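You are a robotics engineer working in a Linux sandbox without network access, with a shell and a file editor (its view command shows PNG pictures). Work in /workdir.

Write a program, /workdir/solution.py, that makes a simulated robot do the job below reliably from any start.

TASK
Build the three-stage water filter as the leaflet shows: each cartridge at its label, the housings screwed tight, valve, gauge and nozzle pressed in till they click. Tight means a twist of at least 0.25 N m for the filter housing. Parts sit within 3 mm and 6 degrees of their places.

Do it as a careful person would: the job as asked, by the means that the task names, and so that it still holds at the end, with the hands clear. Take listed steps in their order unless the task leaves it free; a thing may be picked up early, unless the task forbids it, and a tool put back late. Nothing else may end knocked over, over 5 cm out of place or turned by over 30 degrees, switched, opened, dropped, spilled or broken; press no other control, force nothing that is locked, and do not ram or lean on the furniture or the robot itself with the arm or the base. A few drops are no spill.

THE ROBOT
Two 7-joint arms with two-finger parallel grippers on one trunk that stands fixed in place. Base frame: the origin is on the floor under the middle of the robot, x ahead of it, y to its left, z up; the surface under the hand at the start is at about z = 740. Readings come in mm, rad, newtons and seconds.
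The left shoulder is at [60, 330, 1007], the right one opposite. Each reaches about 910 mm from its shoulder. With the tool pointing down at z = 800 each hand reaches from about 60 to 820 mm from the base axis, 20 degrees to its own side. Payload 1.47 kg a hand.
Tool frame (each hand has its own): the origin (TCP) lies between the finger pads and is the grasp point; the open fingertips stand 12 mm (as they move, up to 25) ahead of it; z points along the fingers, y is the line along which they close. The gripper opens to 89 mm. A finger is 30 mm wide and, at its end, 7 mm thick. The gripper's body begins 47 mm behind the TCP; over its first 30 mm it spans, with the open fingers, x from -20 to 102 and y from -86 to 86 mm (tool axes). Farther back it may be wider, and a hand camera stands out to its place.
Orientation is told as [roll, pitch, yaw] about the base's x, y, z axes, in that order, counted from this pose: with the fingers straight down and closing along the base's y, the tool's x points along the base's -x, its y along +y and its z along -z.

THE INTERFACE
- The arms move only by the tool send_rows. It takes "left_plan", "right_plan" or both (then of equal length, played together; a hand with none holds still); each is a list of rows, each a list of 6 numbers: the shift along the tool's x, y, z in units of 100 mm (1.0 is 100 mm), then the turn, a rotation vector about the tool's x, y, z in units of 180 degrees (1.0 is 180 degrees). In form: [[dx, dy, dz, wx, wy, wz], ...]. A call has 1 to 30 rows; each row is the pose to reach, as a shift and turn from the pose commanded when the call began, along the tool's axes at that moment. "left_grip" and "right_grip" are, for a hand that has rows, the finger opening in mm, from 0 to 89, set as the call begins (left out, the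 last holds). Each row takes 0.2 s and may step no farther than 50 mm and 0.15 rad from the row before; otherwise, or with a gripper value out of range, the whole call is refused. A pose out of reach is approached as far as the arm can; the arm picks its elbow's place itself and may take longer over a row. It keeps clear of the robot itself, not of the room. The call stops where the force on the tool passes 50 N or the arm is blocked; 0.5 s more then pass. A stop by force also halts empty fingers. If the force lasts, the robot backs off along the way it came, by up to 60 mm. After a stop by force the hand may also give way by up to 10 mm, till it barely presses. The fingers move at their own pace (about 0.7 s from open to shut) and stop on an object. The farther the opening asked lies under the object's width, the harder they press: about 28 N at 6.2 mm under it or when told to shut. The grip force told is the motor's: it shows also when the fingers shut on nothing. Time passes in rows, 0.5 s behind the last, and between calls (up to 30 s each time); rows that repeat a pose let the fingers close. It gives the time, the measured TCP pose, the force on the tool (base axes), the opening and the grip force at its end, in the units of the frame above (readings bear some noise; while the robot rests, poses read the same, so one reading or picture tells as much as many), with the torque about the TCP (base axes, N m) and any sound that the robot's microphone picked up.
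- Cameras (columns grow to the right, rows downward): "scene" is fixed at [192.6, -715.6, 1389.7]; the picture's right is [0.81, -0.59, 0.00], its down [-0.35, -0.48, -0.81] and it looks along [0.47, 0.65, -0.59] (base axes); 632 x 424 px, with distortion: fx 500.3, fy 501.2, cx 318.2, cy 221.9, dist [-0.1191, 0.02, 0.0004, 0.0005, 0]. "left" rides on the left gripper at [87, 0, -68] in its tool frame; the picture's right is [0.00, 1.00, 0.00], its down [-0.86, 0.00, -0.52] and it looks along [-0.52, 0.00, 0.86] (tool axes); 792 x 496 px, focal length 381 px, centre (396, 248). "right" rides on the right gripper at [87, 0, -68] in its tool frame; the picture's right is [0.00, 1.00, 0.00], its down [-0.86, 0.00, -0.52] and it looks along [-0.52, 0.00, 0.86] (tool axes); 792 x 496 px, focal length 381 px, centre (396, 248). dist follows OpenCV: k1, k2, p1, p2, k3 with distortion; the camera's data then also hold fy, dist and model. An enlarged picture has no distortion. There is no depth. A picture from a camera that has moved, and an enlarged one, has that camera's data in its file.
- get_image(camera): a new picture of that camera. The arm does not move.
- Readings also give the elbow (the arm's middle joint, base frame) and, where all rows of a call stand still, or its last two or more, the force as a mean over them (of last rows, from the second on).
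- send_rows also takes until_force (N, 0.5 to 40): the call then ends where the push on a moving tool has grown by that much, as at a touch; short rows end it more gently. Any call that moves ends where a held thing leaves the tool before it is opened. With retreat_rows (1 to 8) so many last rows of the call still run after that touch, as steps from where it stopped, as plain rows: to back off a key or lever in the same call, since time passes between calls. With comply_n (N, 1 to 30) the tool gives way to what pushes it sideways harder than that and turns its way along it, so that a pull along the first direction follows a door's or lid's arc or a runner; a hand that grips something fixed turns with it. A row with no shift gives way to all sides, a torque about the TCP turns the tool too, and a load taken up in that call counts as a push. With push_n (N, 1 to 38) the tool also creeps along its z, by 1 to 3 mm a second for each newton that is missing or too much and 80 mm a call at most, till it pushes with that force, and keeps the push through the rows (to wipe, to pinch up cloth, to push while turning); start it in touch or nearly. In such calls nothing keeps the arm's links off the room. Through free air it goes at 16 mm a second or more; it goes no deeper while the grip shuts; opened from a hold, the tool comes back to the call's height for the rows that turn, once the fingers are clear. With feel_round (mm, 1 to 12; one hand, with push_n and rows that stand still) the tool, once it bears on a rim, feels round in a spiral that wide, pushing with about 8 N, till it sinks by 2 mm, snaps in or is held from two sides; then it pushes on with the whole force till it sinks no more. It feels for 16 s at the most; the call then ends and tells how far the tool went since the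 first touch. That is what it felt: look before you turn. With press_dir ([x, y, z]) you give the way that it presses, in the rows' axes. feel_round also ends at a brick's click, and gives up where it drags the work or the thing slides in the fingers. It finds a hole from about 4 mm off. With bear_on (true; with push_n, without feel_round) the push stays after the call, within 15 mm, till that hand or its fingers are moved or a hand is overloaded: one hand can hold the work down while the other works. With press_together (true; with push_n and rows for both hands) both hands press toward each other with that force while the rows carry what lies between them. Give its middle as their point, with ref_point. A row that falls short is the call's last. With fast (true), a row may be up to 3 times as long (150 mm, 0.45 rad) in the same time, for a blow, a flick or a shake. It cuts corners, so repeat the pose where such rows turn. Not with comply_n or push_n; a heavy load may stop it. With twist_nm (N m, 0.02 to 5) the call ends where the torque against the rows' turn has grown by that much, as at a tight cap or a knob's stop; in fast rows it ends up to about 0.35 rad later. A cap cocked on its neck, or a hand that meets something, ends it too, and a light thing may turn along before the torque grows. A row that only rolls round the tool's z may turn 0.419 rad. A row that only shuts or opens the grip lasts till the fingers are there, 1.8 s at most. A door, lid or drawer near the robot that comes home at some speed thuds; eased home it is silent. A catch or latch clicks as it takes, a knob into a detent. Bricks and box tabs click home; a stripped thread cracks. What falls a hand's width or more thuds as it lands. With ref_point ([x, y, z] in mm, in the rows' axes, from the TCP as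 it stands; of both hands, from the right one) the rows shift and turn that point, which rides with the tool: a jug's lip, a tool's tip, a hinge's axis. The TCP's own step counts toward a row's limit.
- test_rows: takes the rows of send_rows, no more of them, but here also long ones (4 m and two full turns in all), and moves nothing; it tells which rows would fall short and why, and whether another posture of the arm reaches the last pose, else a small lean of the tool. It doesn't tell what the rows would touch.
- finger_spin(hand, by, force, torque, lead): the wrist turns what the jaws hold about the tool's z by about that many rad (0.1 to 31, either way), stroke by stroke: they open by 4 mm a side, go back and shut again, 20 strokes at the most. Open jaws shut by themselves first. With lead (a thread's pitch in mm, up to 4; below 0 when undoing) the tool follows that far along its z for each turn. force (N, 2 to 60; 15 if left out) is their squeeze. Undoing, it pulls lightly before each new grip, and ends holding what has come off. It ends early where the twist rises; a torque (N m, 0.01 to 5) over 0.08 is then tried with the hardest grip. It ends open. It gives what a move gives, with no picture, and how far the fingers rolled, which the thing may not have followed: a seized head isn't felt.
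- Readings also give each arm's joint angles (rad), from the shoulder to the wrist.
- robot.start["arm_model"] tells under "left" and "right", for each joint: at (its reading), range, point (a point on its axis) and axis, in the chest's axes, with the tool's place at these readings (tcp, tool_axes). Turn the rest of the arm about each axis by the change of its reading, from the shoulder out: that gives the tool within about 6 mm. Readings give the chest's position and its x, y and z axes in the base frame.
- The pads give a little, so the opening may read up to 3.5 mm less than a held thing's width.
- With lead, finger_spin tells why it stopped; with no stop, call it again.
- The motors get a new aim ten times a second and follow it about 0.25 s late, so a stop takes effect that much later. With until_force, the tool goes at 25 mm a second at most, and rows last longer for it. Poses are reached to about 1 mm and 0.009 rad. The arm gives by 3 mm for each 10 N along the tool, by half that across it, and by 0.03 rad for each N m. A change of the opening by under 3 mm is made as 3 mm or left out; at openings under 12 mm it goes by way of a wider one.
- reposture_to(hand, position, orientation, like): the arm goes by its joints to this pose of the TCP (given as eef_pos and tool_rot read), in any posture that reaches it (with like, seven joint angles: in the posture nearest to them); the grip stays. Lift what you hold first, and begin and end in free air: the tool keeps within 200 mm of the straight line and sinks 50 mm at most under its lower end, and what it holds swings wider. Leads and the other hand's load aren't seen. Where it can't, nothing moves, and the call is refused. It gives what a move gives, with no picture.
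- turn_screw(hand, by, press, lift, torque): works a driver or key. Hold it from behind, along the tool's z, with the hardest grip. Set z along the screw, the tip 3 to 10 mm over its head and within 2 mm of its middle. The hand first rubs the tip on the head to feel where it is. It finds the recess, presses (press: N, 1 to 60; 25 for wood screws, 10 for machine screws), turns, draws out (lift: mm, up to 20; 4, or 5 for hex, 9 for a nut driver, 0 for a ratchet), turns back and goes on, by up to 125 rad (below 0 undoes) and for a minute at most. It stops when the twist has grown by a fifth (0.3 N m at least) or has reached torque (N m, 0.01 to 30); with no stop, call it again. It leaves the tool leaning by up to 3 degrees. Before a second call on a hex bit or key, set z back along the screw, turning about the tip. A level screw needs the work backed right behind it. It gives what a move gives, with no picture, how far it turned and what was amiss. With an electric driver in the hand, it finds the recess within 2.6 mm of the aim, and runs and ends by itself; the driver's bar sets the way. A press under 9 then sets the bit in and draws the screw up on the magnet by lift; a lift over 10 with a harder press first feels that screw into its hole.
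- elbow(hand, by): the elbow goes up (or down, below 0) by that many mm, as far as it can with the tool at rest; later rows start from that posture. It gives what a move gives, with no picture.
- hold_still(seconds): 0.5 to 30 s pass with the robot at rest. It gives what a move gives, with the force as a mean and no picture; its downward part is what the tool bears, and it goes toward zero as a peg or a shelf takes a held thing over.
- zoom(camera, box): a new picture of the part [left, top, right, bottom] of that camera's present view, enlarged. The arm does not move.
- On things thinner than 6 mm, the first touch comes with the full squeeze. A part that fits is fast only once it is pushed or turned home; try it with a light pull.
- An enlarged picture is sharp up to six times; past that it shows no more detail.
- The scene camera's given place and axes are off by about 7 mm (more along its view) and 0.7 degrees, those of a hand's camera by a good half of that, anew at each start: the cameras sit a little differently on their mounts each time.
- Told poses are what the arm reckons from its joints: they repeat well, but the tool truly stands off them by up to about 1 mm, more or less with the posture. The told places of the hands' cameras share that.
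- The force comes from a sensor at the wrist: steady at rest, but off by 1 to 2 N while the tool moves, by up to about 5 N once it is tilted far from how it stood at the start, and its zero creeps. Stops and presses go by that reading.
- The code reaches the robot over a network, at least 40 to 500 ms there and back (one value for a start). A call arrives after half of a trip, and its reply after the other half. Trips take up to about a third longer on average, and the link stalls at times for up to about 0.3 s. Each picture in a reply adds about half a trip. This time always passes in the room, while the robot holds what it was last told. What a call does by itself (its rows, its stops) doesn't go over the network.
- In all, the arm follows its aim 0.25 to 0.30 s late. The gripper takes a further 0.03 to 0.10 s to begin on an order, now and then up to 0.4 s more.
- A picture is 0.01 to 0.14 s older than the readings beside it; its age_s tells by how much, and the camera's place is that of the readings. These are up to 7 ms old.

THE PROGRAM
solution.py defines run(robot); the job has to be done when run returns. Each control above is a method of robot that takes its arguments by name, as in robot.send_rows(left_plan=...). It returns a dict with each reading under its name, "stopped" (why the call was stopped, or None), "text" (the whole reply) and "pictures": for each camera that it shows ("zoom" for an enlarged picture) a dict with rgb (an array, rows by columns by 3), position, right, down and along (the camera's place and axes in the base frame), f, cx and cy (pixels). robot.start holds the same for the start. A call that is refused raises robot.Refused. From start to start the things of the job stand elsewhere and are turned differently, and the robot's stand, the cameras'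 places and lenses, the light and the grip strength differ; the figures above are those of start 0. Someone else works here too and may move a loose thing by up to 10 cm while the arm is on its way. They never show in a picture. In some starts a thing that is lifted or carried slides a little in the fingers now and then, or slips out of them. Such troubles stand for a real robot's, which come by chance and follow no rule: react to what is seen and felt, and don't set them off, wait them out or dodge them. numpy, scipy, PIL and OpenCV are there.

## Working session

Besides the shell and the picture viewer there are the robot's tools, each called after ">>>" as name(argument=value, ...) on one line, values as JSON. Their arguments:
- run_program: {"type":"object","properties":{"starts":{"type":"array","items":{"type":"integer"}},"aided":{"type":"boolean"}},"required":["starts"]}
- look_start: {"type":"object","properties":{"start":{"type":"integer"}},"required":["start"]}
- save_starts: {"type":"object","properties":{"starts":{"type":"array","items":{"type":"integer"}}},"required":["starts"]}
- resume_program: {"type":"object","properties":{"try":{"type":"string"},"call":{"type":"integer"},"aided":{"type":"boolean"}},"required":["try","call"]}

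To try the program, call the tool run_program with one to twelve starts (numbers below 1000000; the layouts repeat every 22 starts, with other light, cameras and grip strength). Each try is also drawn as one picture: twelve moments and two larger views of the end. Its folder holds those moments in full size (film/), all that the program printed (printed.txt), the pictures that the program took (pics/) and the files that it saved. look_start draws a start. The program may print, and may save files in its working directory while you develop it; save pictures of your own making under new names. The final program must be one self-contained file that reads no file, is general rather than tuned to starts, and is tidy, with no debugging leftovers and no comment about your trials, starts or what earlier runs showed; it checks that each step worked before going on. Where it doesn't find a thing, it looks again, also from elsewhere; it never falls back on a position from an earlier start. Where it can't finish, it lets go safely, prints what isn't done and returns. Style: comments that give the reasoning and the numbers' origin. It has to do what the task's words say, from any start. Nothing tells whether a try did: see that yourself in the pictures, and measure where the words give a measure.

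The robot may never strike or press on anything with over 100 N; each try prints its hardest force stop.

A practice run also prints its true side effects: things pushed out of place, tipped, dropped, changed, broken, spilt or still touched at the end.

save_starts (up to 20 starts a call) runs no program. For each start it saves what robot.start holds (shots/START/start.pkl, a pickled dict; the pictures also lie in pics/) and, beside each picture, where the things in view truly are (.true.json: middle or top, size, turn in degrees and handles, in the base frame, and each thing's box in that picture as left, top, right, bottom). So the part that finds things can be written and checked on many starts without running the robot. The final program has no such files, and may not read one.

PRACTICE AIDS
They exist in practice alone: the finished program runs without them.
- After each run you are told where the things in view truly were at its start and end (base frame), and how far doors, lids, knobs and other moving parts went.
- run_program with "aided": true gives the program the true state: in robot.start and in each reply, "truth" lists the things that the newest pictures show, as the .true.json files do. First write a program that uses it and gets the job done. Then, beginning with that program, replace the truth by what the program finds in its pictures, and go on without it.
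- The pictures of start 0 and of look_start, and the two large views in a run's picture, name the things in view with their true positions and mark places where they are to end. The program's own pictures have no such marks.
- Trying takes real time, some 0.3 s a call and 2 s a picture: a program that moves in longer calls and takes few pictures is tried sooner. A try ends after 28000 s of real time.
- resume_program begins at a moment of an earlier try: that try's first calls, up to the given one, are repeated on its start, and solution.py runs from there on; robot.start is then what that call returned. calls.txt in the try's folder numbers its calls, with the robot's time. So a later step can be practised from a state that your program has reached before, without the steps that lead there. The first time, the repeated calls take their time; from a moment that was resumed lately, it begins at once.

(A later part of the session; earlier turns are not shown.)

```bash
cd /workdir && wc -l src/*.py && cat src/p1_geom.py src/p2*.py
```

```text
   235 src/p1_geom.py
   239 src/p2_models.py
    90 src/p3_kin.py
   379 src/p4_vision.py
   183 src/p5_arm.py
   335 src/p6_plan.py
   897 src/p7_job.py
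  2358 total
"""Builds the three-stage water filter in the order of its leaflet: seal rings, core tubes, cartridges,
housings, and then valve, gauge and nozzle.

The hands' cameras find all things by matching models of their shapes with the pictures. Each part is
gripped so that it can be stood upright, is measured in the fingers, and is lowered by feel. Housings
are turned till they are tight, fittings are pressed till they click. Each step is checked by sight or
touch; after a slip, or when a thing has been moved, the robot looks again and does the step anew.
"""

import collections
import contextlib
import functools
import heapq
import itertools
import math
import re
import warnings

import cv2
import numpy as np
from scipy.ndimage import grey_dilation
from scipy.spatial.transform import Rotation

# ---------------------------------------------------------------------------
# Poses. A pose is a 4 x 4 matrix; lengths are in mm, angles in rad.
# ---------------------------------------------------------------------------

UP = np.array([0.0, 0.0, 1.0])
rad = math.radians


def pose(rotation=None, position=(0, 0, 0)):
    result = np.eye(4)
    if rotation is not None:
        result[:3, :3] = rotation
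    result[:3, 3] = position
    return result


def shift(x=0.0, y=0.0, z=0.0):
    return pose(None, (x, y, z))


def turn(x=0.0, y=0.0, z=0.0):
    """The pose that turns by the rotation vector (x, y, z)."""
    return pose(Rotation.from_rotvec((x, y, z)).as_matrix())


def inverse(p):
    return pose(p[:3, :3].T, -p[:3, :3].T @ p[:3, 3])


def apply(p, points):
    return np.asarray(points) @ p[:3, :3].T + p[:3, 3]


def unit(v):
    return v / np.maximum(np.linalg.norm(v, axis=-1, keepdims=True), 1e-9)


def rotation_vector(p):
    return Rotation.from_matrix(p[:3, :3]).as_rotvec()


def wrap(angle):
    return (angle + math.pi) % (2 * math.pi) - math.pi


def yaw_of(p):
    return math.atan2(p[1, 0], p[0, 0])


def tilt_of(p):
    """How far the z axis of a pose leans from the vertical."""
    return math.acos(np.clip(p[2, 2], -1, 1))


def along(origin, z_axis):
    """Some pose whose z axis is the given one."""
    z = unit(np.asarray(z_axis, float))
    x = unit(np.cross((0, 1, 0) if abs(z[1]) < 0.9 else (1, 0, 0), z))
    return pose(np.column_stack([x, np.cross(z, x), z]), origin)


# ---------------------------------------------------------------------------
# Solids. Each can tell its edges as seen from a point, which lines of sight it
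# blocks, and how far points are from it. The same models thus serve for finding
# things in pictures and for keeping the arms off them.
# ---------------------------------------------------------------------------

NO_EDGE = np.zeros((0, 3)), np.zeros((0, 3))
SKIN = 0.2  # solids shrink by this for sight tests, or they would hide their own edges


def slab(start, direction, low, high):
    """The stretch of start + t * direction that lies between low and high."""
    direction = np.where(np.abs(direction) < 1e-9, 1e-9, direction)
    a, b = (low - start) / direction, (high - start) / direction
    return np.minimum(a, b), np.maximum(a, b)


def spread(low, high, step):
    """The middles of equal cells, about `step` wide, between low and high."""
    count = max(1, round((high - low) / step))
    return low + (np.arange(count) + 0.5) * (high - low) / count


def line_points(a, b, step):
    count = max(1, int(np.linalg.norm(b - a) / step))
    share = (np.arange(count)[:, None] + 0.5) / count
    return a + share * (b - a), np.tile(unit(b - a), (count, 1))


class Rod:
    """A cylinder or cone from a to b, maybe with a bore, or with lines round it at some distances
    from a. Smooth joints show no rims."""

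    def __init__(self, a, b, radius, end_radius=None, bore=0.0, colour=None, clear=False, rims=True, lines=()):
        a, b = (np.array((0, 0, e) if np.isscalar(e) else e, float) for e in (a, b))
        self.frame = along(a, b - a)
        self.back = inverse(self.frame)
        self.length = np.linalg.norm(b - a)
        self.radii = (radius, radius if end_radius is None else end_radius)
        self.bore, self.colour, self.clear = bore, colour, clear
        self.rims = [(z, r) for z, outer in zip((0, self.length), self.radii) for r in (outer, bore) if r and rims]
        self.lines = [(z, radius) for z in lines]
        self.hull = apply(self.frame, [(r * math.cos(a), r * math.sin(a), z) for z, r in zip((0, self.length), self.radii)
                                       for a in spread(0, 2 * math.pi, 0.3)])

    def edges(self, eye, step):
        eye = apply(self.back, eye)
        pieces = [NO_EDGE]
        distinct = math.hypot(*eye[:2]) / np.linalg.norm(eye) > step / 4  # seen from afar and aslant, lines run together
        for z, r in self.rims + self.lines * int(distinct):
            angles = np.linspace(0, 2 * math.pi, max(8, int(2 * math.pi * r / step)), False)
            c, s = np.cos(angles), np.sin(angles)
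            pieces.append((np.column_stack([r * c, r * s, z + 0 * c]), np.column_stack([-s, c, 0 * c])))
        # The two flanks lie where the lines of sight just touch the mantle.
        r0, r1 = self.radii
        touch = (r0 + (r1 - r0) * eye[2] / self.length) / max(math.hypot(*eye[:2]), 1e-6)
        if abs(touch) < 1:
            for side in (-1, 1):
                angle = math.atan2(eye[1], eye[0]) + side * math.acos(touch)
                out = np.array([math.cos(angle), math.sin(angle), 0])
                pieces.append(line_points(r0 * out, r1 * out + self.length * UP, step))
        points, tangents = (np.vstack(p) for p in zip(*pieces))
        return apply(self.frame, points), tangents @ self.frame[:3, :3].T

    def skin(self, step):
        """Points spread over the mantle and both ends."""
        outer = max(self.radii)
        rings = [(np.interp(z, (0, self.length), self.radii), z) for z in spread(0, self.length, step)]
        rings += [(r, z) for r in spread(self.bore, outer, step) for z in (0, self.length)]
        return apply(self.frame, [(r * math.cos(a), r * math.sin(a), z) for r, z in rings
                                  for a in spread(0, 2 * math.pi, step / r)])

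    def hides(self, points, eye):
        start = apply(self.back, points)
        ray = apply(self.back, eye) - start
        a = np.maximum((ray[:, :2] ** 2).sum(1), 1e-9)
        nearest = -(start[:, :2] * ray[:, :2]).sum(1) / a
        miss = (start[:, :2] ** 2).sum(1) - a * nearest ** 2

        def within(radius):
            half = np.sqrt(np.maximum(radius ** 2 - miss, 0) / a)
            return nearest - half, nearest + half

        enter, leave = slab(start[:, 2], ray[:, 2], SKIN, self.length - SKIN)
        first, last = within(min(self.radii) - SKIN)
        enter, leave = np.maximum(np.maximum(enter, first), 0), np.minimum(np.minimum(leave, last), 1)
        hidden = enter < leave
        if self.bore:
            first, last = within(self.bore + SKIN)
            hidden &= (enter < first) | (leave > last)
        return hidden

    def distance(self, points):
        local = apply(self.back, points)
        radial = np.hypot(local[..., 0], local[..., 1]) - max(self.radii)
        axial = np.abs(local[..., 2] - self.length / 2) - self.length / 2
        return (np.hypot(np.maximum(radial, 0), np.maximum(axial, 0))
                + np.minimum(np.maximum(radial, axial), 0))


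class Block:
    """A box between two corners, given in the axes of `frame`."""

    def __init__(self, low, high, colour=None, frame=np.eye(4)):
        low, high = np.array(low, float), np.array(high, float)
        self.frame = frame @ shift(*(low + high) / 2)
        self.back = inverse(self.frame)
        self.half = np.abs(high - low) / 2
        self.colour, self.clear = colour, False
        self.hull = self.edges(None, 4)[0]

    def edges(self, eye, step):
        pieces = []
        for axis, sign_a, sign_b in itertools.product(range(3), (-1, 1), (-1, 1)):
            if self.half[axis] > 1:
                pieces.append(line_points(*(np.roll((end, sign_a, sign_b), axis) * self.half
                                            for end in (-1, 1)), step))
        points, tangents = (np.vstack(p) for p in zip(*pieces))
        return apply(self.frame, points), tangents @ self.frame[:3, :3].T

    def skin(self, step):
        points = []
        for axis in range(3):
            lines = [(-h, h) if i == axis else spread(-h, h, step) for i, h in enumerate(self.half)]
            points += itertools.product(*lines)
        return apply(self.frame, points)

    def hides(self, points, eye):
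        start = apply(self.back, points)
        enter, leave = slab(start, apply(self.back, eye) - start, SKIN - self.half, self.half - SKIN)
        return (np.maximum(enter.max(1), 0) < np.minimum(leave.min(1), 1)) & (self.half.min() > SKIN)

    def distance(self, points):
        excess = np.abs(apply(self.back, points)) - self.half
        return np.linalg.norm(np.maximum(excess, 0), axis=-1) + np.minimum(excess.max(-1), 0)


def hidden_by(solids, points, eye):
    hidden = np.zeros(len(points), bool)
    for solid in solids:
        if not solid.clear:
            hidden |= solid.hides(points, eye)
    return hidden


def visible_edges(solids, eye, step):
    """Points on the edges that are seen from `eye`, and their directions."""
    points, tangents = (np.vstack(p) for p in zip(*(s.edges(eye, step) for s in solids)))
    seen = ~hidden_by(solids, points, eye)
    return points[seen], tangents[seen]


# ---------------------------------------------------------------------------
# The things of the job, with sizes measured in calibrated pictures. A part's z
# axis points up once it is fitted, and its origin is then its lowest point.
# ---------------------------------------------------------------------------

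TABLE = 740.0


class Kind:
    """The shape of a thing, and the ways in which it can rest on a level top.

    `telling` are the colours by which it is looked for. A rest is a pose on the plane
    z = 0 and the turn about the vertical after which it looks the same (0: any turn).
    `holds` are the heights on its axis at which it may be gripped, the best first.
    `spots` name the points at which a colour shows that is not that of a whole solid.
    """

    def __init__(self, name, solids, telling, rests, holds=(), **spots):
        self.name, self.solids, self.telling, self.rests, self.holds = name, solids, telling, rests, holds
        self.spots = spots
        self.reversible = any(period == math.pi for _, period in rests)  # both ends are alike
        self.one_sided = any(period and rest[2, 2] > 0.9 for rest, period in rests)  # its turn about its axis shows
        self.fine = np.vstack([s.skin(2 if holds else 4) for s in solids])  # to judge grips by
        self.top = self.fine[:, 2].max()
        self.middle = (self.fine.min(0) + self.fine.max(0)) / 2
        self.radius = np.linalg.norm(self.fine - self.middle, axis=1).max() + 2
        skins = [s.skin(np.clip(self.radius / 12, 2.5, 10)) for s in solids]
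        self.skin = np.vstack(skins)
        self.colours = np.concatenate([[s.colour or ""] * len(p) for s, p in zip(solids, skins)])

    def propped(self):
        """Rough poses in which a fallen part may lean on other things, or lie on top of them."""
        if self.radius > 60:
            return []
        flat = self.top < 10
        tilts = (20, 45, 70) if flat else (30, 55, 72) if self.reversible else (55, 72, 108, 125)
        leaning = [turn(y=rad(tilt)) @ turn(z=roll) for tilt in tilts for roll in ((1.6, -1.6) if self.one_sided else (0,))]
        level = [rest for rest, _ in self.rests[:2]]
        poses = [(where, 0) for where in leaning] + [(where, height) for where in level for height in (4, 22, 30, 44)]
        poses += [(where, 30) for where in leaning if flat or abs(where[2, 2]) < 0.4]
        return [shift(*-apply(where, self.middle)[:2], height - apply(where, self.fine)[:, 2].min()) @ where for where, height in poses]

    def marks(self, where):
        """For each telling colour, some of the points at which it shows."""
        return {colour: apply(where, points) for colour, points in self.own_marks(*np.round(4 * where[2, :3])).items()}

    @functools.lru_cache(None)
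    def own_marks(self, *up):
        """Faces that look upward count if there are any, as the others lie in shade. "Busy" stands
        for sharp contrasts, which show all over a small thing."""
        above, below = (np.min([s.distance(self.skin + lift * unit(np.array(up))) for s in self.solids if not s.clear], 0)
                        for lift in (1.5, -1.5))
        for counted in ((above > 0.7) & (below < -0.7), True):
            marks = {colour: self.skin if colour == "busy" else self.skin[counted & (self.colours == colour)]
                     for colour in self.telling}
            marks = {colour: np.random.default_rng(0).permutation(points)[:40]
                     for colour, points in {**marks, **self.spots}.items() if len(points) > 5}
            if marks:
                break
        return marks


class Thing:
    """One thing of some kind, where it is believed to be."""

    def __init__(self, kind, where):
        self.kind, self.pose = kind, where
        self.fitted = False
        self.doubted = False  # it seemed gone once

    @property
    def middle(self):
        return apply(self.pose, self.kind.middle)

    @property
    def skin(self):
        return apply(self.pose, self.kind.skin)

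    def hides(self, points, eye):
        rays = unit(points - eye)
        if not (np.linalg.norm(np.cross(rays, self.middle - eye), axis=1) < self.kind.radius).any():
            return np.zeros(len(points), bool)
        back = inverse(self.pose)
        return hidden_by(self.kind.solids, apply(back, points), apply(back, eye))

    def distance(self, points):
        local = apply(inverse(self.pose), points)
        return np.min([s.distance(local) for s in self.kind.solids], axis=0)


def standing(period=0.0, height=0.0):
    return shift(z=height), period


def lying(radius, centre, roll=0.0, period=2 * math.pi):
    """On its side; at roll 0 the thing's x axis points down."""
    return shift(z=radius) @ turn(y=math.pi / 2) @ turn(z=roll) @ shift(z=-centre), period


def peg(x, y, low, high, radius, **options):
    return Rod((x, y, low), (x, y, high), radius, **options)


# The manifold's x axis runs from IN to OUT, and its labels lie toward -y.
DECK, BOSS_TOP, PORT_TOP = 30.0, 44.0, 46.0
BOSSES = (-88.0, 0.0, 88.0)
VALVE_PORT, GAUGE_PORT, NOZZLE_PORT = (-168.0, -28.0), (-168.0, 32.0), (168.0, 0.0)
LABELS = [Block((x - 33, -54, DECK), (x + 33, -36, DECK)) for x in BOSSES]
TITLE = Block((-77, -59, 7), (77, -59, 21))  # white print on its side, which could pass for a small part
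MANIFOLD = Kind(
    "manifold",
    [Block((-198, -59, 0), (198, 59, DECK), "blue"), *LABELS,
     *(peg(x, 0, DECK, BOSS_TOP, 21.7, bore=6.8, colour="blue") for x in BOSSES),
     *(peg(x, y, DECK, PORT_TOP, 11, bore=bore, colour="white")
       for (x, y), bore in ((VALVE_PORT, 5.2), (GAUGE_PORT, 4.2), (NOZZLE_PORT, 6.2))),
     *(Block((end * 198, -14, 0), (end * 222, 14, 3)) for end in (-1, 1))],
    ("blue", "white"), [standing(2 * math.pi)])

# The leaflet leans back by 30 degrees over its foot plate. It is told by its six blue drawings.
BOARD = shift(y=-93, z=4) @ turn(x=rad(60))
DRAWINGS = [(-131, 42), (0, 59), (134, 64), (-127, 199), (0, 170), (140, 170)]
LEAFLET = Kind(
    "leaflet", [Block((-210, 0, -3), (210, 300, 0), frame=BOARD), Block((-210, -93, 0), (210, 96, 4))],
    (), [standing(2 * math.pi)],
    blue=apply(BOARD, [(x + dx, y, 0) for x, y in DRAWINGS for dx in (-35, 0, 35)]))

# The holder and the two blocks lie along their z axes, so that they are gripped like rods.
POSTS, POST_TOP, PEG_TOP, PEG_RADIUS = (-90.0, 0.0, 90.0), 18.0, 21.0, 21.0
HOLDER = Kind(
    "seal holder",
    [Block((-125, -30, 0), (125, 30, 6), "wood"),
     *(peg(x, 0, 6, POST_TOP, 25.5, colour="wood") for x in POSTS),
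     *(peg(x, 0, POST_TOP, PEG_TOP, PEG_RADIUS, colour="wood") for x in POSTS)],
    ("wood",), [standing(math.pi)])
TUBE_BLOCK = Kind(
    "tube block", [Block((-15, -24, -74), (15, 24, 74), "wood")],
    ("wood",), [lying(15, 0, period=math.pi)], holds=(0, -25, 25, -55, 55))
FITTING_BLOCK = Kind(
    "fitting block", [Block((-11, -24, -89), (11, 24, 89), "wood")],
    ("wood",), [lying(11, 0, period=math.pi)], holds=(0, -30, 30, -55, 55, -75, 75))

RING_BORE, RING_RADIUS, RING_HEIGHT = 23.1, 28.0, 4.0
RING = Kind("seal ring", [Rod(0, RING_HEIGHT, RING_RADIUS, bore=RING_BORE, colour="red")],
            ("red",), [standing(height=POST_TOP), standing(), standing(height=DECK)])
# The tube's grey goes from black to brighter than the table with the light, so it is told by its nine slots.
TUBE = Kind("core tube", [Rod(0, 88, 6.4, bore=5, lines=[z + side for z in range(20, 69, 6) for side in (-0.8, 0.8)])],
            (), [lying(6.4, 44, period=math.pi), standing()], holds=(78, 64, 44), slotted=[(0, 0, z) for z in range(21, 68, 2)])
CARTRIDGES = {
    colour: Kind(name, [Rod(low, high, radius, bore=7.3, colour=colour, rims=radius == 19)
                        for low, high, radius in ((0, 5, 19), (5, 67, 18.3), (67, 72, 19))],
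                 (colour, "busy") if colour == "dark" else (colour,), [standing(), lying(19, 36, period=math.pi)], holds=(58, 46, 34))
    for colour, name in (("white", "sediment cartridge"), ("dark", "carbon cartridge"),
                         ("orange", "resin cartridge"))}
HOUSING = Kind(
    "filter housing",
    [Rod(0, 14, 27, bore=22.7, colour="blue"), Rod(14, 87, 25.9, clear=True, rims=False),
     Rod(87, 94, 25.9, 21, clear=True, rims=False)],
    ("blue",), [lying(27, 47), standing(), (shift(z=94) @ turn(x=math.pi), 0.0)], holds=(62, 48, 74, 34))

# The fittings' stems go 14 mm into a port or into the block, whose holes end 8 mm over the table.
STEM, IN_BLOCK = 14.0, 8.0


def barrel(low, high, radius, colour=None):
    """A turned piece of a fitting, with a chamfer of a fifth of its radius at each end."""
    cut = radius / 5
    return [Rod(low, low + cut, radius - cut, radius, colour=colour), Rod(high - cut, high, radius, radius - cut, colour=colour),
            Rod(low + cut, high - cut, radius, colour=colour, rims=False)]


VALVE = Kind(
    "inlet valve",
    [*barrel(0, 17, 5, "white"), *barrel(STEM, 54, 9.5, "white"), *barrel(52, 64, 6),
     Rod((9, 0, 34), (12.6, 0, 34), 5), Block((12.6, -3.3, 21.3), (16.7, 3.3, 46.7), "red")],
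    ("white", "red"),
    [*(lying(9.5, 34, rad(roll)) for roll in (72, -72, 130, -130, 180)), standing(2 * math.pi, IN_BLOCK)],
    holds=(38, 46, 30, 20))
NEEDLE = rad(-135)  # where the dial's zero lies
GAUGE = Kind(
    "pressure gauge",
    [*barrel(0, 16, 4), Rod(STEM + 0.5, 26.4, 7, colour="brass"), Rod(26.4, 43, 18.8, colour="dark"), Rod(43.9, 44.2, 17.4, colour="white")],
    ("dark", "white", "brass", "busy"),
    [lying(19, 35), standing(), standing(height=IN_BLOCK), (shift(z=44) @ turn(x=math.pi), 0.0)],
    holds=(42, 36))
SPOUT = [(0, 0, 48), (0, 0, 68), (3.3, 0, 74), (10, 0, 77), (19, 0, 77), (24.5, 0, 74.5), (26, 0, 70), (26, 0, 64.5)]
NOZZLE = Kind(
    "outlet nozzle",
    [*barrel(0, 17, 6), *barrel(STEM, 48, 9.5),
     *(Rod(a, b, 3.8, rims=False) for a, b in zip(SPOUT, SPOUT[1:]))],
    (),
    [lying(9.5, 34, rad(78)), lying(9.5, 34, rad(-78)), standing(2 * math.pi, IN_BLOCK)],
    holds=(33, 40, 26, 18), gleam=[(0, 0, z) for z in range(3, 68, 5)] + SPOUT[1:] * 2)

# The places that hold parts ready: for a kind, what holds it, and its poses in that thing's frame.
SEATS = {TUBE: (TUBE_BLOCK, [shift(9, 0, z) @ turn(y=-math.pi / 2) for z in (-50, 0, 50)])}


# ---------------------------------------------------------------------------
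# The hand, in the tool frame. Each finger rides on a 55 mm parallel link, so its
# tip moves ahead as it closes.
# ---------------------------------------------------------------------------

WIDEST = 89.0
PAD = 15.0  # half the width of a finger
CAMERA = shift(86.5, 0, -67.7) @ turn(y=-rad(31.2))  # z is its line of sight


def link_angle(opening):
    return math.asin((35.5 - (WIDEST - opening) / 2) / 55)


def fingertip(opening):
    """How far the fingertips stand ahead of the TCP."""
    return 55 * math.cos(link_angle(opening)) - 30


@functools.lru_cache(None)
def fingers(opening):
    tip, swing = fingertip(opening), link_angle(WIDEST) - link_angle(opening)
    elbow = np.array([35, -91]) + np.array([46, 17]) * math.cos(swing) + np.array([-17, 46]) * math.sin(swing)
    solids = []
    for side in (-1, 1):
        pad, joint = side * opening / 2, (0, side * elbow[0], elbow[1])
        knuckle, link = (pad + side * 11, tip - 46), (0, pad + side * 26, tip - 61)
        solids += [Block((-PAD - 1, pad, tip - 44), (PAD + 1, pad + side * 7, tip)),
                   Block((-12, pad + side * 7, tip - 40), (12, pad + side * 13, tip - 11)),
                   Rod((-14, *knuckle), (14, *knuckle), 8), Rod((0, *knuckle), link, 9),
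                   Rod(link, joint, 7), Rod(joint, (0, side * 35, -91), 7)]
    return solids


# The end and the far side of each open pad, as they stand out against the table in the hand's own camera.
PADS = Kind("pads", [Block((x0, y, z0), (x1, y, z1)) for y in (-WIDEST / 2, WIDEST / 2)
                     for x0, z0, x1, z1 in ((-11, 10.6, 11, 10.6), (-14.8, -20, -14.8, 7))], (), [])
PALM = [Block((-25, -52, -95), (25, 52, -48)), Block((-36, -50, -150), (36, 50, -95)),
        Block((-58, -15, -125), (-33, 15, -86)), Rod(-270, -150, 42),
        Rod((35, 0, -128), (85, 0, -95), 8), Block((-14, -14, -26), (14, 14, 0), frame=CAMERA)]
```

```bash
cd /workdir && cat dev/shim.py dev/build.py dev/ed.py dev/lg.sh
```

```text
# ======================= development shim =======================
import pickle, time, sys, traceback
np.set_printoptions(precision=1, suppress=True, linewidth=200)
KINDS = {k.name: k for k in [MANIFOLD, *STOCK]}
DROPKINDS = [k.name for k in (RING, TUBE, *CARTRIDGES.values(), HOUSING, VALVE, GAUGE, NOZZLE)]
class Dev:
    calls = 0; pics = []; job = None; truth = {}; pending = None; t = 0; depth = 0
def log(*a): print('  ' * Dev.depth + ' '.join(str(x) for x in a))
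def snap():
    return [(t.kind.name, t.pose.copy(), t.fitted) for t in Dev.job.things]
def flush():
    if Dev.pending is not None:
        Dev.pending['after'] = snap(); Dev.pending = None
def err(thing):
    T = Dev.truth.get(thing.kind.name) or []
    if not T: return ''
    c = min(T, key=lambda x: np.linalg.norm(np.array(x['centre']) - thing.middle))
    return f"err {thing.middle - np.array(c['centre'])} tilt {math.degrees(tilt_of(thing.pose)):.0f}/{c['tilt']} yaw {math.degrees(yaw_of(thing.pose)):.0f}/{c['yaw']}"
class Proxy:
    def __init__(s, r):
        s._r = r; s.Refused = r.Refused; s.start = dict(r.start)
    def __getattr__(s, name):
        def f(**kw):
            flush()
            try: rep = getattr(s._r, name)(**kw)
            except s._r.Refused as e:
                Dev.calls += 1; log('#', Dev.calls, name, 'REFUSED', str(e)[:200]); raise
            Dev.calls += 1; Dev.t = rep.get('time', Dev.t)
            h = kw.get('hand') or kw.get('camera') or ('left' if 'left_plan' in kw else 'right')
            if name in ('get_image', 'zoom'):
                Dev.truth = {}
                for t in rep.get('truth') or []: Dev.truth.setdefault(t['name'], []).append(t)
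                a = [a for a in Dev.job.arms if a.name == h][0]; p = dict(rep['pictures'][h if name == 'get_image' else 'zoom']); p['rgb'] = cv2.imencode('.png', p['rgb'])[1]
                Dev.pending = dict(call=Dev.calls, pic=p, arm=h, pose=a.pose.copy(), opening=a.opening, mounting=a.mounting.copy(), before=snap(), truth=rep.get('truth'), where=sys._getframe(2).f_code.co_name, load=a.load and Dev.job.things.index(a.load))
                Dev.pics.append(Dev.pending); log('#', Dev.calls, 'picture', len(Dev.pics) - 1, h, Dev.pending['where'])
            else:
                opt = {k: (round(v, 2) if isinstance(v, float) else v) for k, v in kw.items() if k not in ('left_plan', 'right_plan', 'hand', 'position', 'orientation', 'like', 'press_dir')}
                extra = [l for l in rep['text'].split('\n') if l and not l.startswith(('stops so', 'left_', 'right_', 'chest', 'time', 'left joints', 'right joints', 'stopped'))]
                log('#', Dev.calls, f'{Dev.t:.0f}s', h[0].upper(), name[:4], len(kw.get(h + '_plan', '')) or '', opt or '', np.array(rep[h + '_eef_pos']), 'F', np.array(rep[h + '_wrist_force']), 'Tz', rep[h + '_ft_torque'][2], 'w', rep[h + '_grip_width'], (rep['stopped'] or '')[:230], extra or '')
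            if DROPS and name in ('send_rows', 'reposture_to') and Dev.job:
                a = [a for a in Dev.job.arms if a.name == h][0]
                if a.load and not a.load.fitted and Dev.drops.get(a.load.kind.name) and not rep['stopped']:
                    Dev.drops[a.load.kind.name][0] -= 1
                    if Dev.drops[a.load.kind.name][0] <= 0:
                        Dev.drops[a.load.kind.name].pop(0)
                        rep = dict(s._r.send_rows(**{h + '_plan': [[0] * 6], h + '_grip': min(89, a.opening + 25)})); Dev.calls += 1
                        rep['stopped'] = 'left the tool'; log('#', Dev.calls, 'TEST DROP', a.load.kind.name, np.array(rep[h + '_eef_pos']))
            return rep
        return f
def traced(cls, name, say):
    old = cls.__dict__[name]; static = isinstance(old, staticmethod); old = old.__func__ if static else old
    def new(*a, **k):
        log('>', name, *[x.kind.name for x in a if isinstance(x, (Thing, Place))]); Dev.depth += 1
        try: r = old(*a, **k)
        finally: Dev.depth -= 1
        if say: log('<', name, say(r, *a))
        return r
    setattr(cls, name, staticmethod(new) if static else new)
def lean_of(T): return round(math.degrees(math.acos(min(1, -T[2, 2]))))
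def mv(m): return m and f'{m.pick.arm.name} lean {lean_of(m.pick.tool)}/{lean_of(m.put.tool)} cost {m.cost:.1f} w {m.grip.width:.0f} s {math.degrees(m.grip.swing):.0f} o {m.pick.opening:.0f} back {m.pick.back}/{m.put.back}'
traced(Hands, 'come_to', lambda r, s, t, p: f'{mv(r)} {err(t)}')
traced(Hands, 'cock', lambda r, s, t, *a: f'off {t.middle - s.peg_under(t) if s.peg_under(t) is not None else None} {err(t)}')
traced(Hands, 'measure_load', lambda r, s, a, v, *x: f'{a.load.pose[:3,3]} share {edge_share(a.load,[v],s.things) or 0:.2f} {err(a.load)}')
traced(Job, 'mouth', lambda r, s, p, v: f'{r[0] - p.frame[:3,3]}')
traced(Job, 'see_in_place', lambda r, s, t, p, v, h: f'merit {merit(t,[v],s.things):.2f} {err(t)}')
traced(Bench, 'take_stock', lambda r, s, *a: f'missing {[k.name for k in s.missing()]}')
traced(Hands, 'set_fingers_on', lambda r, *a: f'{r[1] - TABLE:.1f}')
traced(Job, 'inspect', lambda r, s, p: f'foot {p.thing.pose[2,3]:.1f} {err(p.thing)}')
traced(Arm, 'press', None)
for c, n in ((Job, 'insert'), (Job, 'lower'), (Job, 'tighten'), (Job, 'seat'), (Job, 'recover'), (Hands, 'set_down'), (Hands, 'take'), (Job, 'prepare'), (Job, 'make_room'), (Hands, 'slide'), (Job, 'feel_in_place')): traced(c, n, None)
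_inspect = Job.inspect
def inspect(s, place):
    _inspect(s, place); arm = s.working_arm(); log('> top', place.kind.name)
    tools = [viewpoint((*place.frame[:2, 3], 985), yaw, 31) for yaw in range(0, 360, 30)]
    joints, good = arm.chain.solve(tools); log('good', good.astype(int), s.room.clearance(arm, tools, joints))
    for i in np.argsort(np.abs(joints - arm.joints).sum(1)):
        if s.pictures_from(arm, [tools[i]]):
            arm.robot.zoom(camera=arm.name, box=[286, 138, 506, 358]); break
    log('< top')
Job.inspect = inspect
_gone = Bench.gone
def gone(s, thing, views, *a):
    before = thing.middle; r = _gone(s, thing, views, *a); d = np.linalg.norm(thing.middle - before)
    if r or d > 1.5: log('gone?', thing.kind.name, r, f'moved {d:.1f}', err(thing))
    return r
Bench.gone = gone
def save_state(j, tag):
    st = dict(things=snap(), table=j.table, mount=[a.mounting for a in j.arms], model=j.arms[0].robot.start['arm_model'], call=Dev.calls,
              places=[(p.kind.name, p.frame, p.entry, p.rest, p.home, j.things.index(p.thing) if p.thing in j.things else None, p.done) for p in j.places])
    pickle.dump(st, open(f'state{Dev.calls}.pkl', 'wb')); print(f'== {tag} call {Dev.calls} t {Dev.t:.0f} cpu {time.process_time():.0f}')
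_persist = Job.persist
def persist(s, step, *a):
    if a and isinstance(a[0], Place) and a[0].done: return
    if s.places: save_state(s, ''.join(f' {s.places.index(p)} {p.kind.name}' for p in a if isinstance(p, Place)))
    if a and isinstance(a[0], Place) and s.places.index(a[0]) >= UNTIL: raise KeyboardInterrupt
    return _persist(s, step, *a)
Job.persist = persist
_init = Job.__init__
def init(s, robot):
    _init(s, robot); Dev.job = s
    if RESUME:
        st = pickle.load(open(RESUME, 'rb')); Dev.calls = st['call']
        for k, p, f in st['things']: t = Thing(KINDS[k], p); t.fitted = f; s.things.append(t)
        s.manifold, s.table, s.room.cruise = s.things[0], st['table'], CRUISE
        for a, m in zip(s.arms, st['mount']): a.mounting = m
        for k, fr, e, r, h, i, d in st['places']:
            p = Place(KINDS[k], fr, e, r, h); p.thing, p.done = None if i is None else s.things[i], d; s.places.append(p)
        s.survey = lambda: None; s.lay_out = lambda v: None
        if s.places[3].done: s.prepare = lambda: None
Job.__init__ = init
_run = run
def run(robot):
    r = Proxy(robot)
    rng = np.random.default_rng(int(abs(sum(r.start['left_eef_pos'])) * 10) + SEED); Dev.drops = {}
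    for k in rng.choice(len(DROPKINDS), DROPS, replace=False): Dev.drops[DROPKINDS[k]] = [int(rng.integers(2, 8))]
    if RESUME: r.start['arm_model'] = pickle.load(open(RESUME, 'rb'))['model']
    out = sys.stdout; f = open('log.txt', 'w')
    class Tee:
        def write(s, x):
            f.write(x); f.flush()
            if x.startswith(('Trying', 'Giving', 'Not ', 'Traceback', 'END')): out.write(f'[{Dev.calls}] ' + x + '\n')
        def flush(s): pass
    sys.stdout = Tee()
    try: _run(r)
    except KeyboardInterrupt: pass
    except Exception: print(traceback.format_exc())
    finally:
        print(f'END calls {Dev.calls} t {Dev.t:.0f} cpu {time.process_time():.0f} pics {len(Dev.pics)}'); sys.stdout = out; flush(); pickle.dump(Dev.pics, open('pics.pkl', 'wb'))
import sys,glob
a=dict(x.split('=') for x in sys.argv[1:] if '=' in x)
s=''.join(open(p).read() for p in sorted(glob.glob('/workdir/src/p*.py')))
if 'final' not in sys.argv:
    res=a.get('resume')
    if res and ':' in res:
        r,c=res.split(':'); res=glob.glob(f'/workdir/runs/{r}*/state{c}.pkl')[0]
    s+=f"\nRESUME={res!r}\nUNTIL={a.get('until',99)}\nDROPS={a.get('drops',0)}\nSEED={a.get('seed',0)}\n"+open('/workdir/dev/shim.py').read()
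    if 'exp' in a: s+=open(f"/workdir/dev/{a['exp']}.py").read()+"\nJob.build=experiment\n"
compile(s,'solution.py','exec'); open('/workdir/solution.py','w').write(s); print(len(s.split('\n')),'lines')
def sub(path, a, b):
    s=open(path).read(); assert s.count(a)==1, (path, a, s.count(a)); open(path,'w').write(s.replace(a,b))
def cut(path, a, b, new):
    s=open(path).read(); assert s.count(a)==1, (path,a,s.count(a)); i=s.index(a); j=s.index(b,i); open(path,'w').write(s[:i]+new+s[j:])
P1,P2,P3,P4,P5,P6,P7=['/workdir/src/'+n+'.py' for n in 'p1_geom p2_models p3_kin p4_vision p5_arm p6_plan p7_job'.split()]
#!/bin/bash
# lg.sh run from to : compact log between call numbers
awk -v a=$2 -v b=$3 '{ if (match($0,/# [0-9]+ /)) n=substr($0,RSTART+2,RLENGTH-3)+0; if (n>=a && n<=b) print }' /workdir/runs/$1*/log.txt | sed -E "s/stopped in row [0-9]+ \((left|right) hand\): the force on the tool changed.*/TOUCH/; s/; the commanded pose.*//; s/'until_force'/u/; s/'(left|right)_grip'/g/; s/ +/ /g; s/ Tz -?0\.0[0-4]? / /" | grep -v -E "${4:-repo|pictures_from}" | cut -c1-260
```

```bash
cd /workdir && cat src/p3_kin.py src/p5_arm.py
```

```text
# ---------------------------------------------------------------------------
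# The arms: kinematics, and the commands of the robot in base-frame poses.
# ---------------------------------------------------------------------------

TOOL_DOWN = np.diag([-1.0, 1.0, -1.0])  # the tool's axes where roll, pitch and yaw read zero
JOINT_RESERVE = 0.1    # plans stay this far from the joints' ends, to leave room for corrections
LEAST_EASE = 0.1       # reached with the elbow some 10 mm short of its full stretch
WRIST_BEND = (-1.2, 2.3)  # joint 6: beyond these the hand folds onto the forearm
WILLING = np.array([1, 1, 0.3, 1, 0.6, 1, 1])  # joint 3 swings the elbow aside, so it is spared


def axis_turns(axis, angles):
    """Rotation matrices about one axis, by Rodrigues' formula."""
    x, y, z = axis
    k = np.array([[0, -z, y], [z, 0, -x], [-y, x, 0]])
    return np.eye(3) + np.sin(angles)[:, None, None] * k + (1 - np.cos(angles))[:, None, None] * (k @ k)


class Chain:
    """The kinematics of one arm, for many postures at once."""

    def __init__(self, model, chest):
        self.zero, self.limits = np.array(model["at"]), np.array(model["range"])
        self.points = apply(chest, model["point"])
        self.axes = unit(np.array(model["axis"]) @ chest[:3, :3].T)
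        self.tool = chest @ pose(Rotation.from_matrix(np.array(model["tool_axes"]).T).as_matrix(), model["tcp"])
        self.shoulder = self.points[0]

    def forward(self, joints):
        """The tool's poses, and a point on and the direction of each joint's axis."""
        joints = np.atleast_2d(joints)
        frames = np.tile(np.eye(4), (len(joints), 1, 1))
        points, axes = [], []
        for i, (point, axis) in enumerate(zip(self.points, self.axes)):
            points.append(frames[:, :3, :3] @ point + frames[:, :3, 3])
            axes.append(frames[:, :3, :3] @ axis)
            frames[:, :3, :3] = frames[:, :3, :3] @ axis_turns(axis, joints[:, i] - self.zero[i])
            frames[:, :3, 3] = points[-1] - frames[:, :3, :3] @ point
        return frames @ self.tool, np.stack(points, 1), np.stack(axes, 1)

    def slopes(self, joints):
        """The tool's poses and how each joint moves it; 300 mm weigh as much as one radian."""
        tools, points, axes = self.forward(joints)
        return tools, np.concatenate([np.cross(axes, tools[:, None, :3, 3] - points) / 300, axes], 2)

    def solve(self, targets, seeds=None):
        """Postures for tool poses, and which of them are fit for use."""
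        targets = np.reshape(targets, (-1, 4, 4))
        joints = self.first_guess(targets) if seeds is None else np.array(np.broadcast_to(seeds, (len(targets), 7)))
        busy = np.arange(len(targets))
        for _ in range(30):
            tools, slopes = self.slopes(joints[busy])
            error = np.hstack([(targets[busy, :3, 3] - tools[:, :3, 3]) / 300, Rotation.from_matrix(
                targets[busy, :3, :3] @ tools[:, :3, :3].transpose(0, 2, 1)).as_rotvec()])
            far = np.linalg.norm(error, axis=1) > 1e-3
            busy = busy[far]
            if not len(busy):
                break
            slopes = slopes[far] * WILLING[:, None]
            step = WILLING * np.linalg.solve(slopes @ slopes.transpose(0, 2, 1) + 1e-3 * np.eye(7),
                                             slopes @ error[far, :, None])[..., 0]
            joints[busy] += step / np.maximum(1, np.abs(step).max(1, keepdims=True) / 0.4)
            joints[busy, 3] = np.maximum(joints[busy, 3], 0.4)
        if seeds is None:
            joints[:, 6] = wrap(joints[:, 6])
        good = ((joints > self.limits[:, 0] + JOINT_RESERVE) & (joints < self.limits[:, 1] - JOINT_RESERVE)).all(1)
        good &= (joints[:, 5] > WRIST_BEND[0]) & (joints[:, 5] < WRIST_BEND[1])
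        good &= self.ease(joints) > LEAST_EASE
        good[busy] = False
        return joints, good

    def first_guess(self, targets):
        """The elbow straight above the line from shoulder to wrist, far from the table."""
        wrist = targets[:, :3, 3] - 250 * targets[:, :3, 2] - self.shoulder
        joints = np.tile([0, 0.3, 0, 1.5, 0, 1.2, 0], (len(targets), 1)).astype(float)
        joints[:, 0] = np.arctan2(wrist[:, 1], wrist[:, 0]) * self.axes[0, 2]
        # The last joint only rolls the tool, so it is set at once and not searched for.
        tools, _, axes = self.forward(joints)
        joints[:, 6] = np.arctan2((np.cross(tools[:, :3, 0], targets[:, :3, 0]) * axes[:, 6]).sum(1),
                                  (tools[:, :3, 0] * targets[:, :3, 0]).sum(1))
        return joints

    def can_roll(self, joints, angle):
        """Whether the last joint has the range to turn a hanging tool so far about the vertical."""
        rolled = joints[6] + angle * self.forward(joints)[2][0, 6, 2]
        return self.limits[6, 0] + JOINT_RESERVE < rolled < self.limits[6, 1] - JOINT_RESERVE

    def ease(self, joints):
        """How readily the tool moves in its hardest direction: zero in a singular posture."""
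        return np.linalg.svd(self.slopes(joints)[1], compute_uv=False)[:, -1]


# ---------------------------------------------------------------------------
# Moving.
# ---------------------------------------------------------------------------

GIVE = (0.3, 0.8)  # mm by which the arm yields to each newton, from stiff postures to soft ones
STRIDE = np.array([1, 1, 1, 1, 0.7, 0.7, 0.4])  # stages of a swing for each radian that a joint goes


class Trouble(Exception):
    """A step went otherwise than planned; maybe a thing was lost. The job looks again and tries anew."""

    def __init__(self, reason, lost=None):
        super().__init__(reason)
        self.lost = lost


class Refusal(Trouble):
    """A move was not begun, as there is no way for it."""


class Shortfall(Trouble):
    """The goal of a move lay out of the arm's reach."""


class Overload(Trouble):
    """The robot has stopped at its limit of 50 N."""


def raised(where, height):
    return shift(z=height) @ where


def apart(a, b):
    return np.linalg.norm(a[:3, 3] - b[:3, 3])


def twisted(a, b):
    return np.linalg.norm(rotation_vector(inverse(a) @ b))


def partway(a, b, share):
    way = inverse(a) @ b
    return a @ shift(*share * way[:3, 3]) @ turn(*share * rotation_vector(way))


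def told_angles(tool):
    """The roll, pitch and yaw of a tool pose. With the fingers level they are not unique, but any will do."""
    with warnings.catch_warnings():
        warnings.simplefilter("ignore")
        return Rotation.from_matrix(tool[:3, :3] @ TOOL_DOWN).as_euler("xyz").tolist()


class Arm:
    """One arm, with its latest readings and what it holds."""

    def __init__(self, robot, name):
        self.robot, self.name = robot, name
        start = robot.start
        chest = pose(Rotation.from_matrix(np.transpose(start["chest axes"])).as_matrix(), start["chest position"])
        self.chain = Chain(start["arm_model"][name], chest)
        self.side = 1 if name == "left" else -1
        self.mounting = np.eye(4)          # how the camera truly sits, against how it is told to
        self.load, self.held = None, None  # the thing in the fingers, and its pose in the tool frame
        self.clicks = 0
        self.read(start)
        self.aim = self.pose               # the commanded pose, from which rows are counted

    def read(self, reply):
        def reading(name):
            return np.array(reply[f"{self.name}_{name}"], float)

        self.pose = pose(Rotation.from_euler("xyz", reading("tool_rot")).as_matrix() @ TOOL_DOWN, reading("eef_pos"))
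        self.joints, self.force = reading("joint angles"), reading("wrist_force")
        self.opening = float(reading("grip_width"))
        if self.load:
            self.load.pose = self.pose @ self.held

    def call(self, control, aim, **arguments):
        """Calls a control that should leave the tool commanded to `aim`. Says why it stopped, if it did."""
        try:
            reply = getattr(self.robot, control)(**arguments)
        except self.robot.Refused as refusal:
            raise Refusal(f"a move was refused ({refusal})") from None
        self.read(reply)
        self.clicks += bool(re.search("heard.*(snap|click)", reply["text"]))
        stopped = reply["stopped"] or ""
        short = aim is not None and "out of reach" in reply["text"] and apart(self.pose, aim) > 2
        if aim is not None and "on the row's line" in stopped and apart(self.aim, aim) > 0.1:
            way = (aim - self.aim)[:3, 3]
            aim = partway(self.aim, aim, (self.pose - self.aim)[:3, 3] @ way / (way @ way))
        elif aim is None or stopped or short:
            aim = self.pose
        self.aim = aim
        if self.load and ("left the tool" in stopped or self.opening < 2):
            thing, self.load = self.load, None
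            raise Trouble(f"the {thing.kind.name} left the fingers", thing)
        if "passed its limit" in stopped:
            raise Overload(f"the {self.name} hand has met something")
        if "blocked" in stopped:
            raise Trouble(f"the {self.name} arm is blocked")
        if short:
            raise Shortfall(f"the {self.name} arm falls short of its goal")
        return stopped

    def follow(self, poses, grip=None, **options):
        """Goes through some poses, one row each."""
        steps = [inverse(self.aim) @ p for p in poses]
        options[self.name + "_plan"] = [[*(s[:3, 3] / 100).tolist(), *(rotation_vector(s) / math.pi).tolist()] for s in steps]
        if grip is not None:
            options[self.name + "_grip"] = float(grip)
        return self.call("send_rows", None if "push_n" in options else poses[-1], **options)

    def line(self, target, step=25.0, **options):
        """Goes straight to a pose, by `step` mm a row (a row takes 0.2 s)."""
        start, stopped = self.aim, ""
        count = math.ceil(max(apart(start, target) / step, twisted(start, target) / 0.12) - 0.02)
        for first in range(0, count, 30):
            stopped = stopped or self.follow([partway(start, target, (i + 1) / count)
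                                              for i in range(first, min(first + 30, count))], **options)
        return stopped

    def ascend(self, height, step=25.0):
        """Goes straight up, or as far up as the arm reaches."""
        with contextlib.suppress(Shortfall):
            self.line(raised(self.aim, height), step)

    def settle(self, target):
        """Goes to a pose in free air. Friction in the joints leaves up to 0.8 mm; more is taken up."""
        self.line(target, 10)
        if apart(self.pose, target) > 0.9:
            self.aim = partway(self.aim, self.pose, 0.7)
            self.line(target)

    def touch(self, target, force, step=1.2):
        """Goes straight toward a pose till it is held up, and says whether it was. A stop comes
        0.25 s late, in which rows of 1.2 mm add 5 N. As the force reads off while the arm moves,
        a stop counts only if it comes twice at the same place."""
        for again in range(6):
            before = self.pose
            if not self.line(target, step, until_force=force):
                return again > 0 and apart(self.pose, before) < 0.8
            if again and apart(self.pose, before) < 0.8:
                break
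        return True

    def press(self, most, depth):
        """Presses straight down, 4 N more at a time, till there is a click, the force is `most` or
        the tool has sunk by `depth`; then eases off. Under load the arm gives sideways too, which
        would cock a part in its hole. So each step aims off by the give that the readings show."""
        straight, idle, clicks, push = self.pose, self.force[2], self.clicks, 0
        for _ in range(25):
            if self.clicks > clicks or push > most - 1 or straight[2, 3] - self.pose[2, 3] > depth:
                break
            more = min(4, most - push)
            ahead = 1 + more / max(push, 6)
            give, tip = (self.pose - self.aim)[:3, 3], rotation_vector(self.pose @ inverse(self.aim))
            aim = pose((turn(*-ahead * tip[:2]) @ straight)[:3, :3], straight[:3, 3] - ahead * give)
            aim[2, 3] = self.aim[2, 3] - more * np.clip(give[2] / max(push, 1), *GIVE)
            try:
                self.follow([aim])
            except Overload:  # when a catch lets go, the loaded arm springs ahead
                break
            push = self.force[2] - idle
        self.line(raised(straight, self.pose[2, 3] - straight[2, 3]))

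    def grip(self, opening):
        self.follow([self.aim], np.clip(opening, 0, WIDEST))

    def swing(self, joints):
        """Goes by the joints to a posture, in stages so short that the arm keeps to the planned way."""
        for stage in np.linspace(self.joints, joints, 2 + int(np.abs((joints - self.joints) * STRIDE).max()))[1:]:
            tool = self.chain.forward(stage)[0][0]
            try:
                self.call("reposture_to", tool, hand=self.name, position=tool[:3, 3].tolist(), like=stage.tolist(),
                          orientation=told_angles(tool))
            except Refusal:  # it wants more room than was planned; rows can trace the same way
                for step in self.chain.forward(np.linspace(self.joints, stage, 6)[1:])[0]:
                    self.line(step)

    def picture(self):
        return View(self.robot.get_image(camera=self.name)["pictures"][self.name], self)
```

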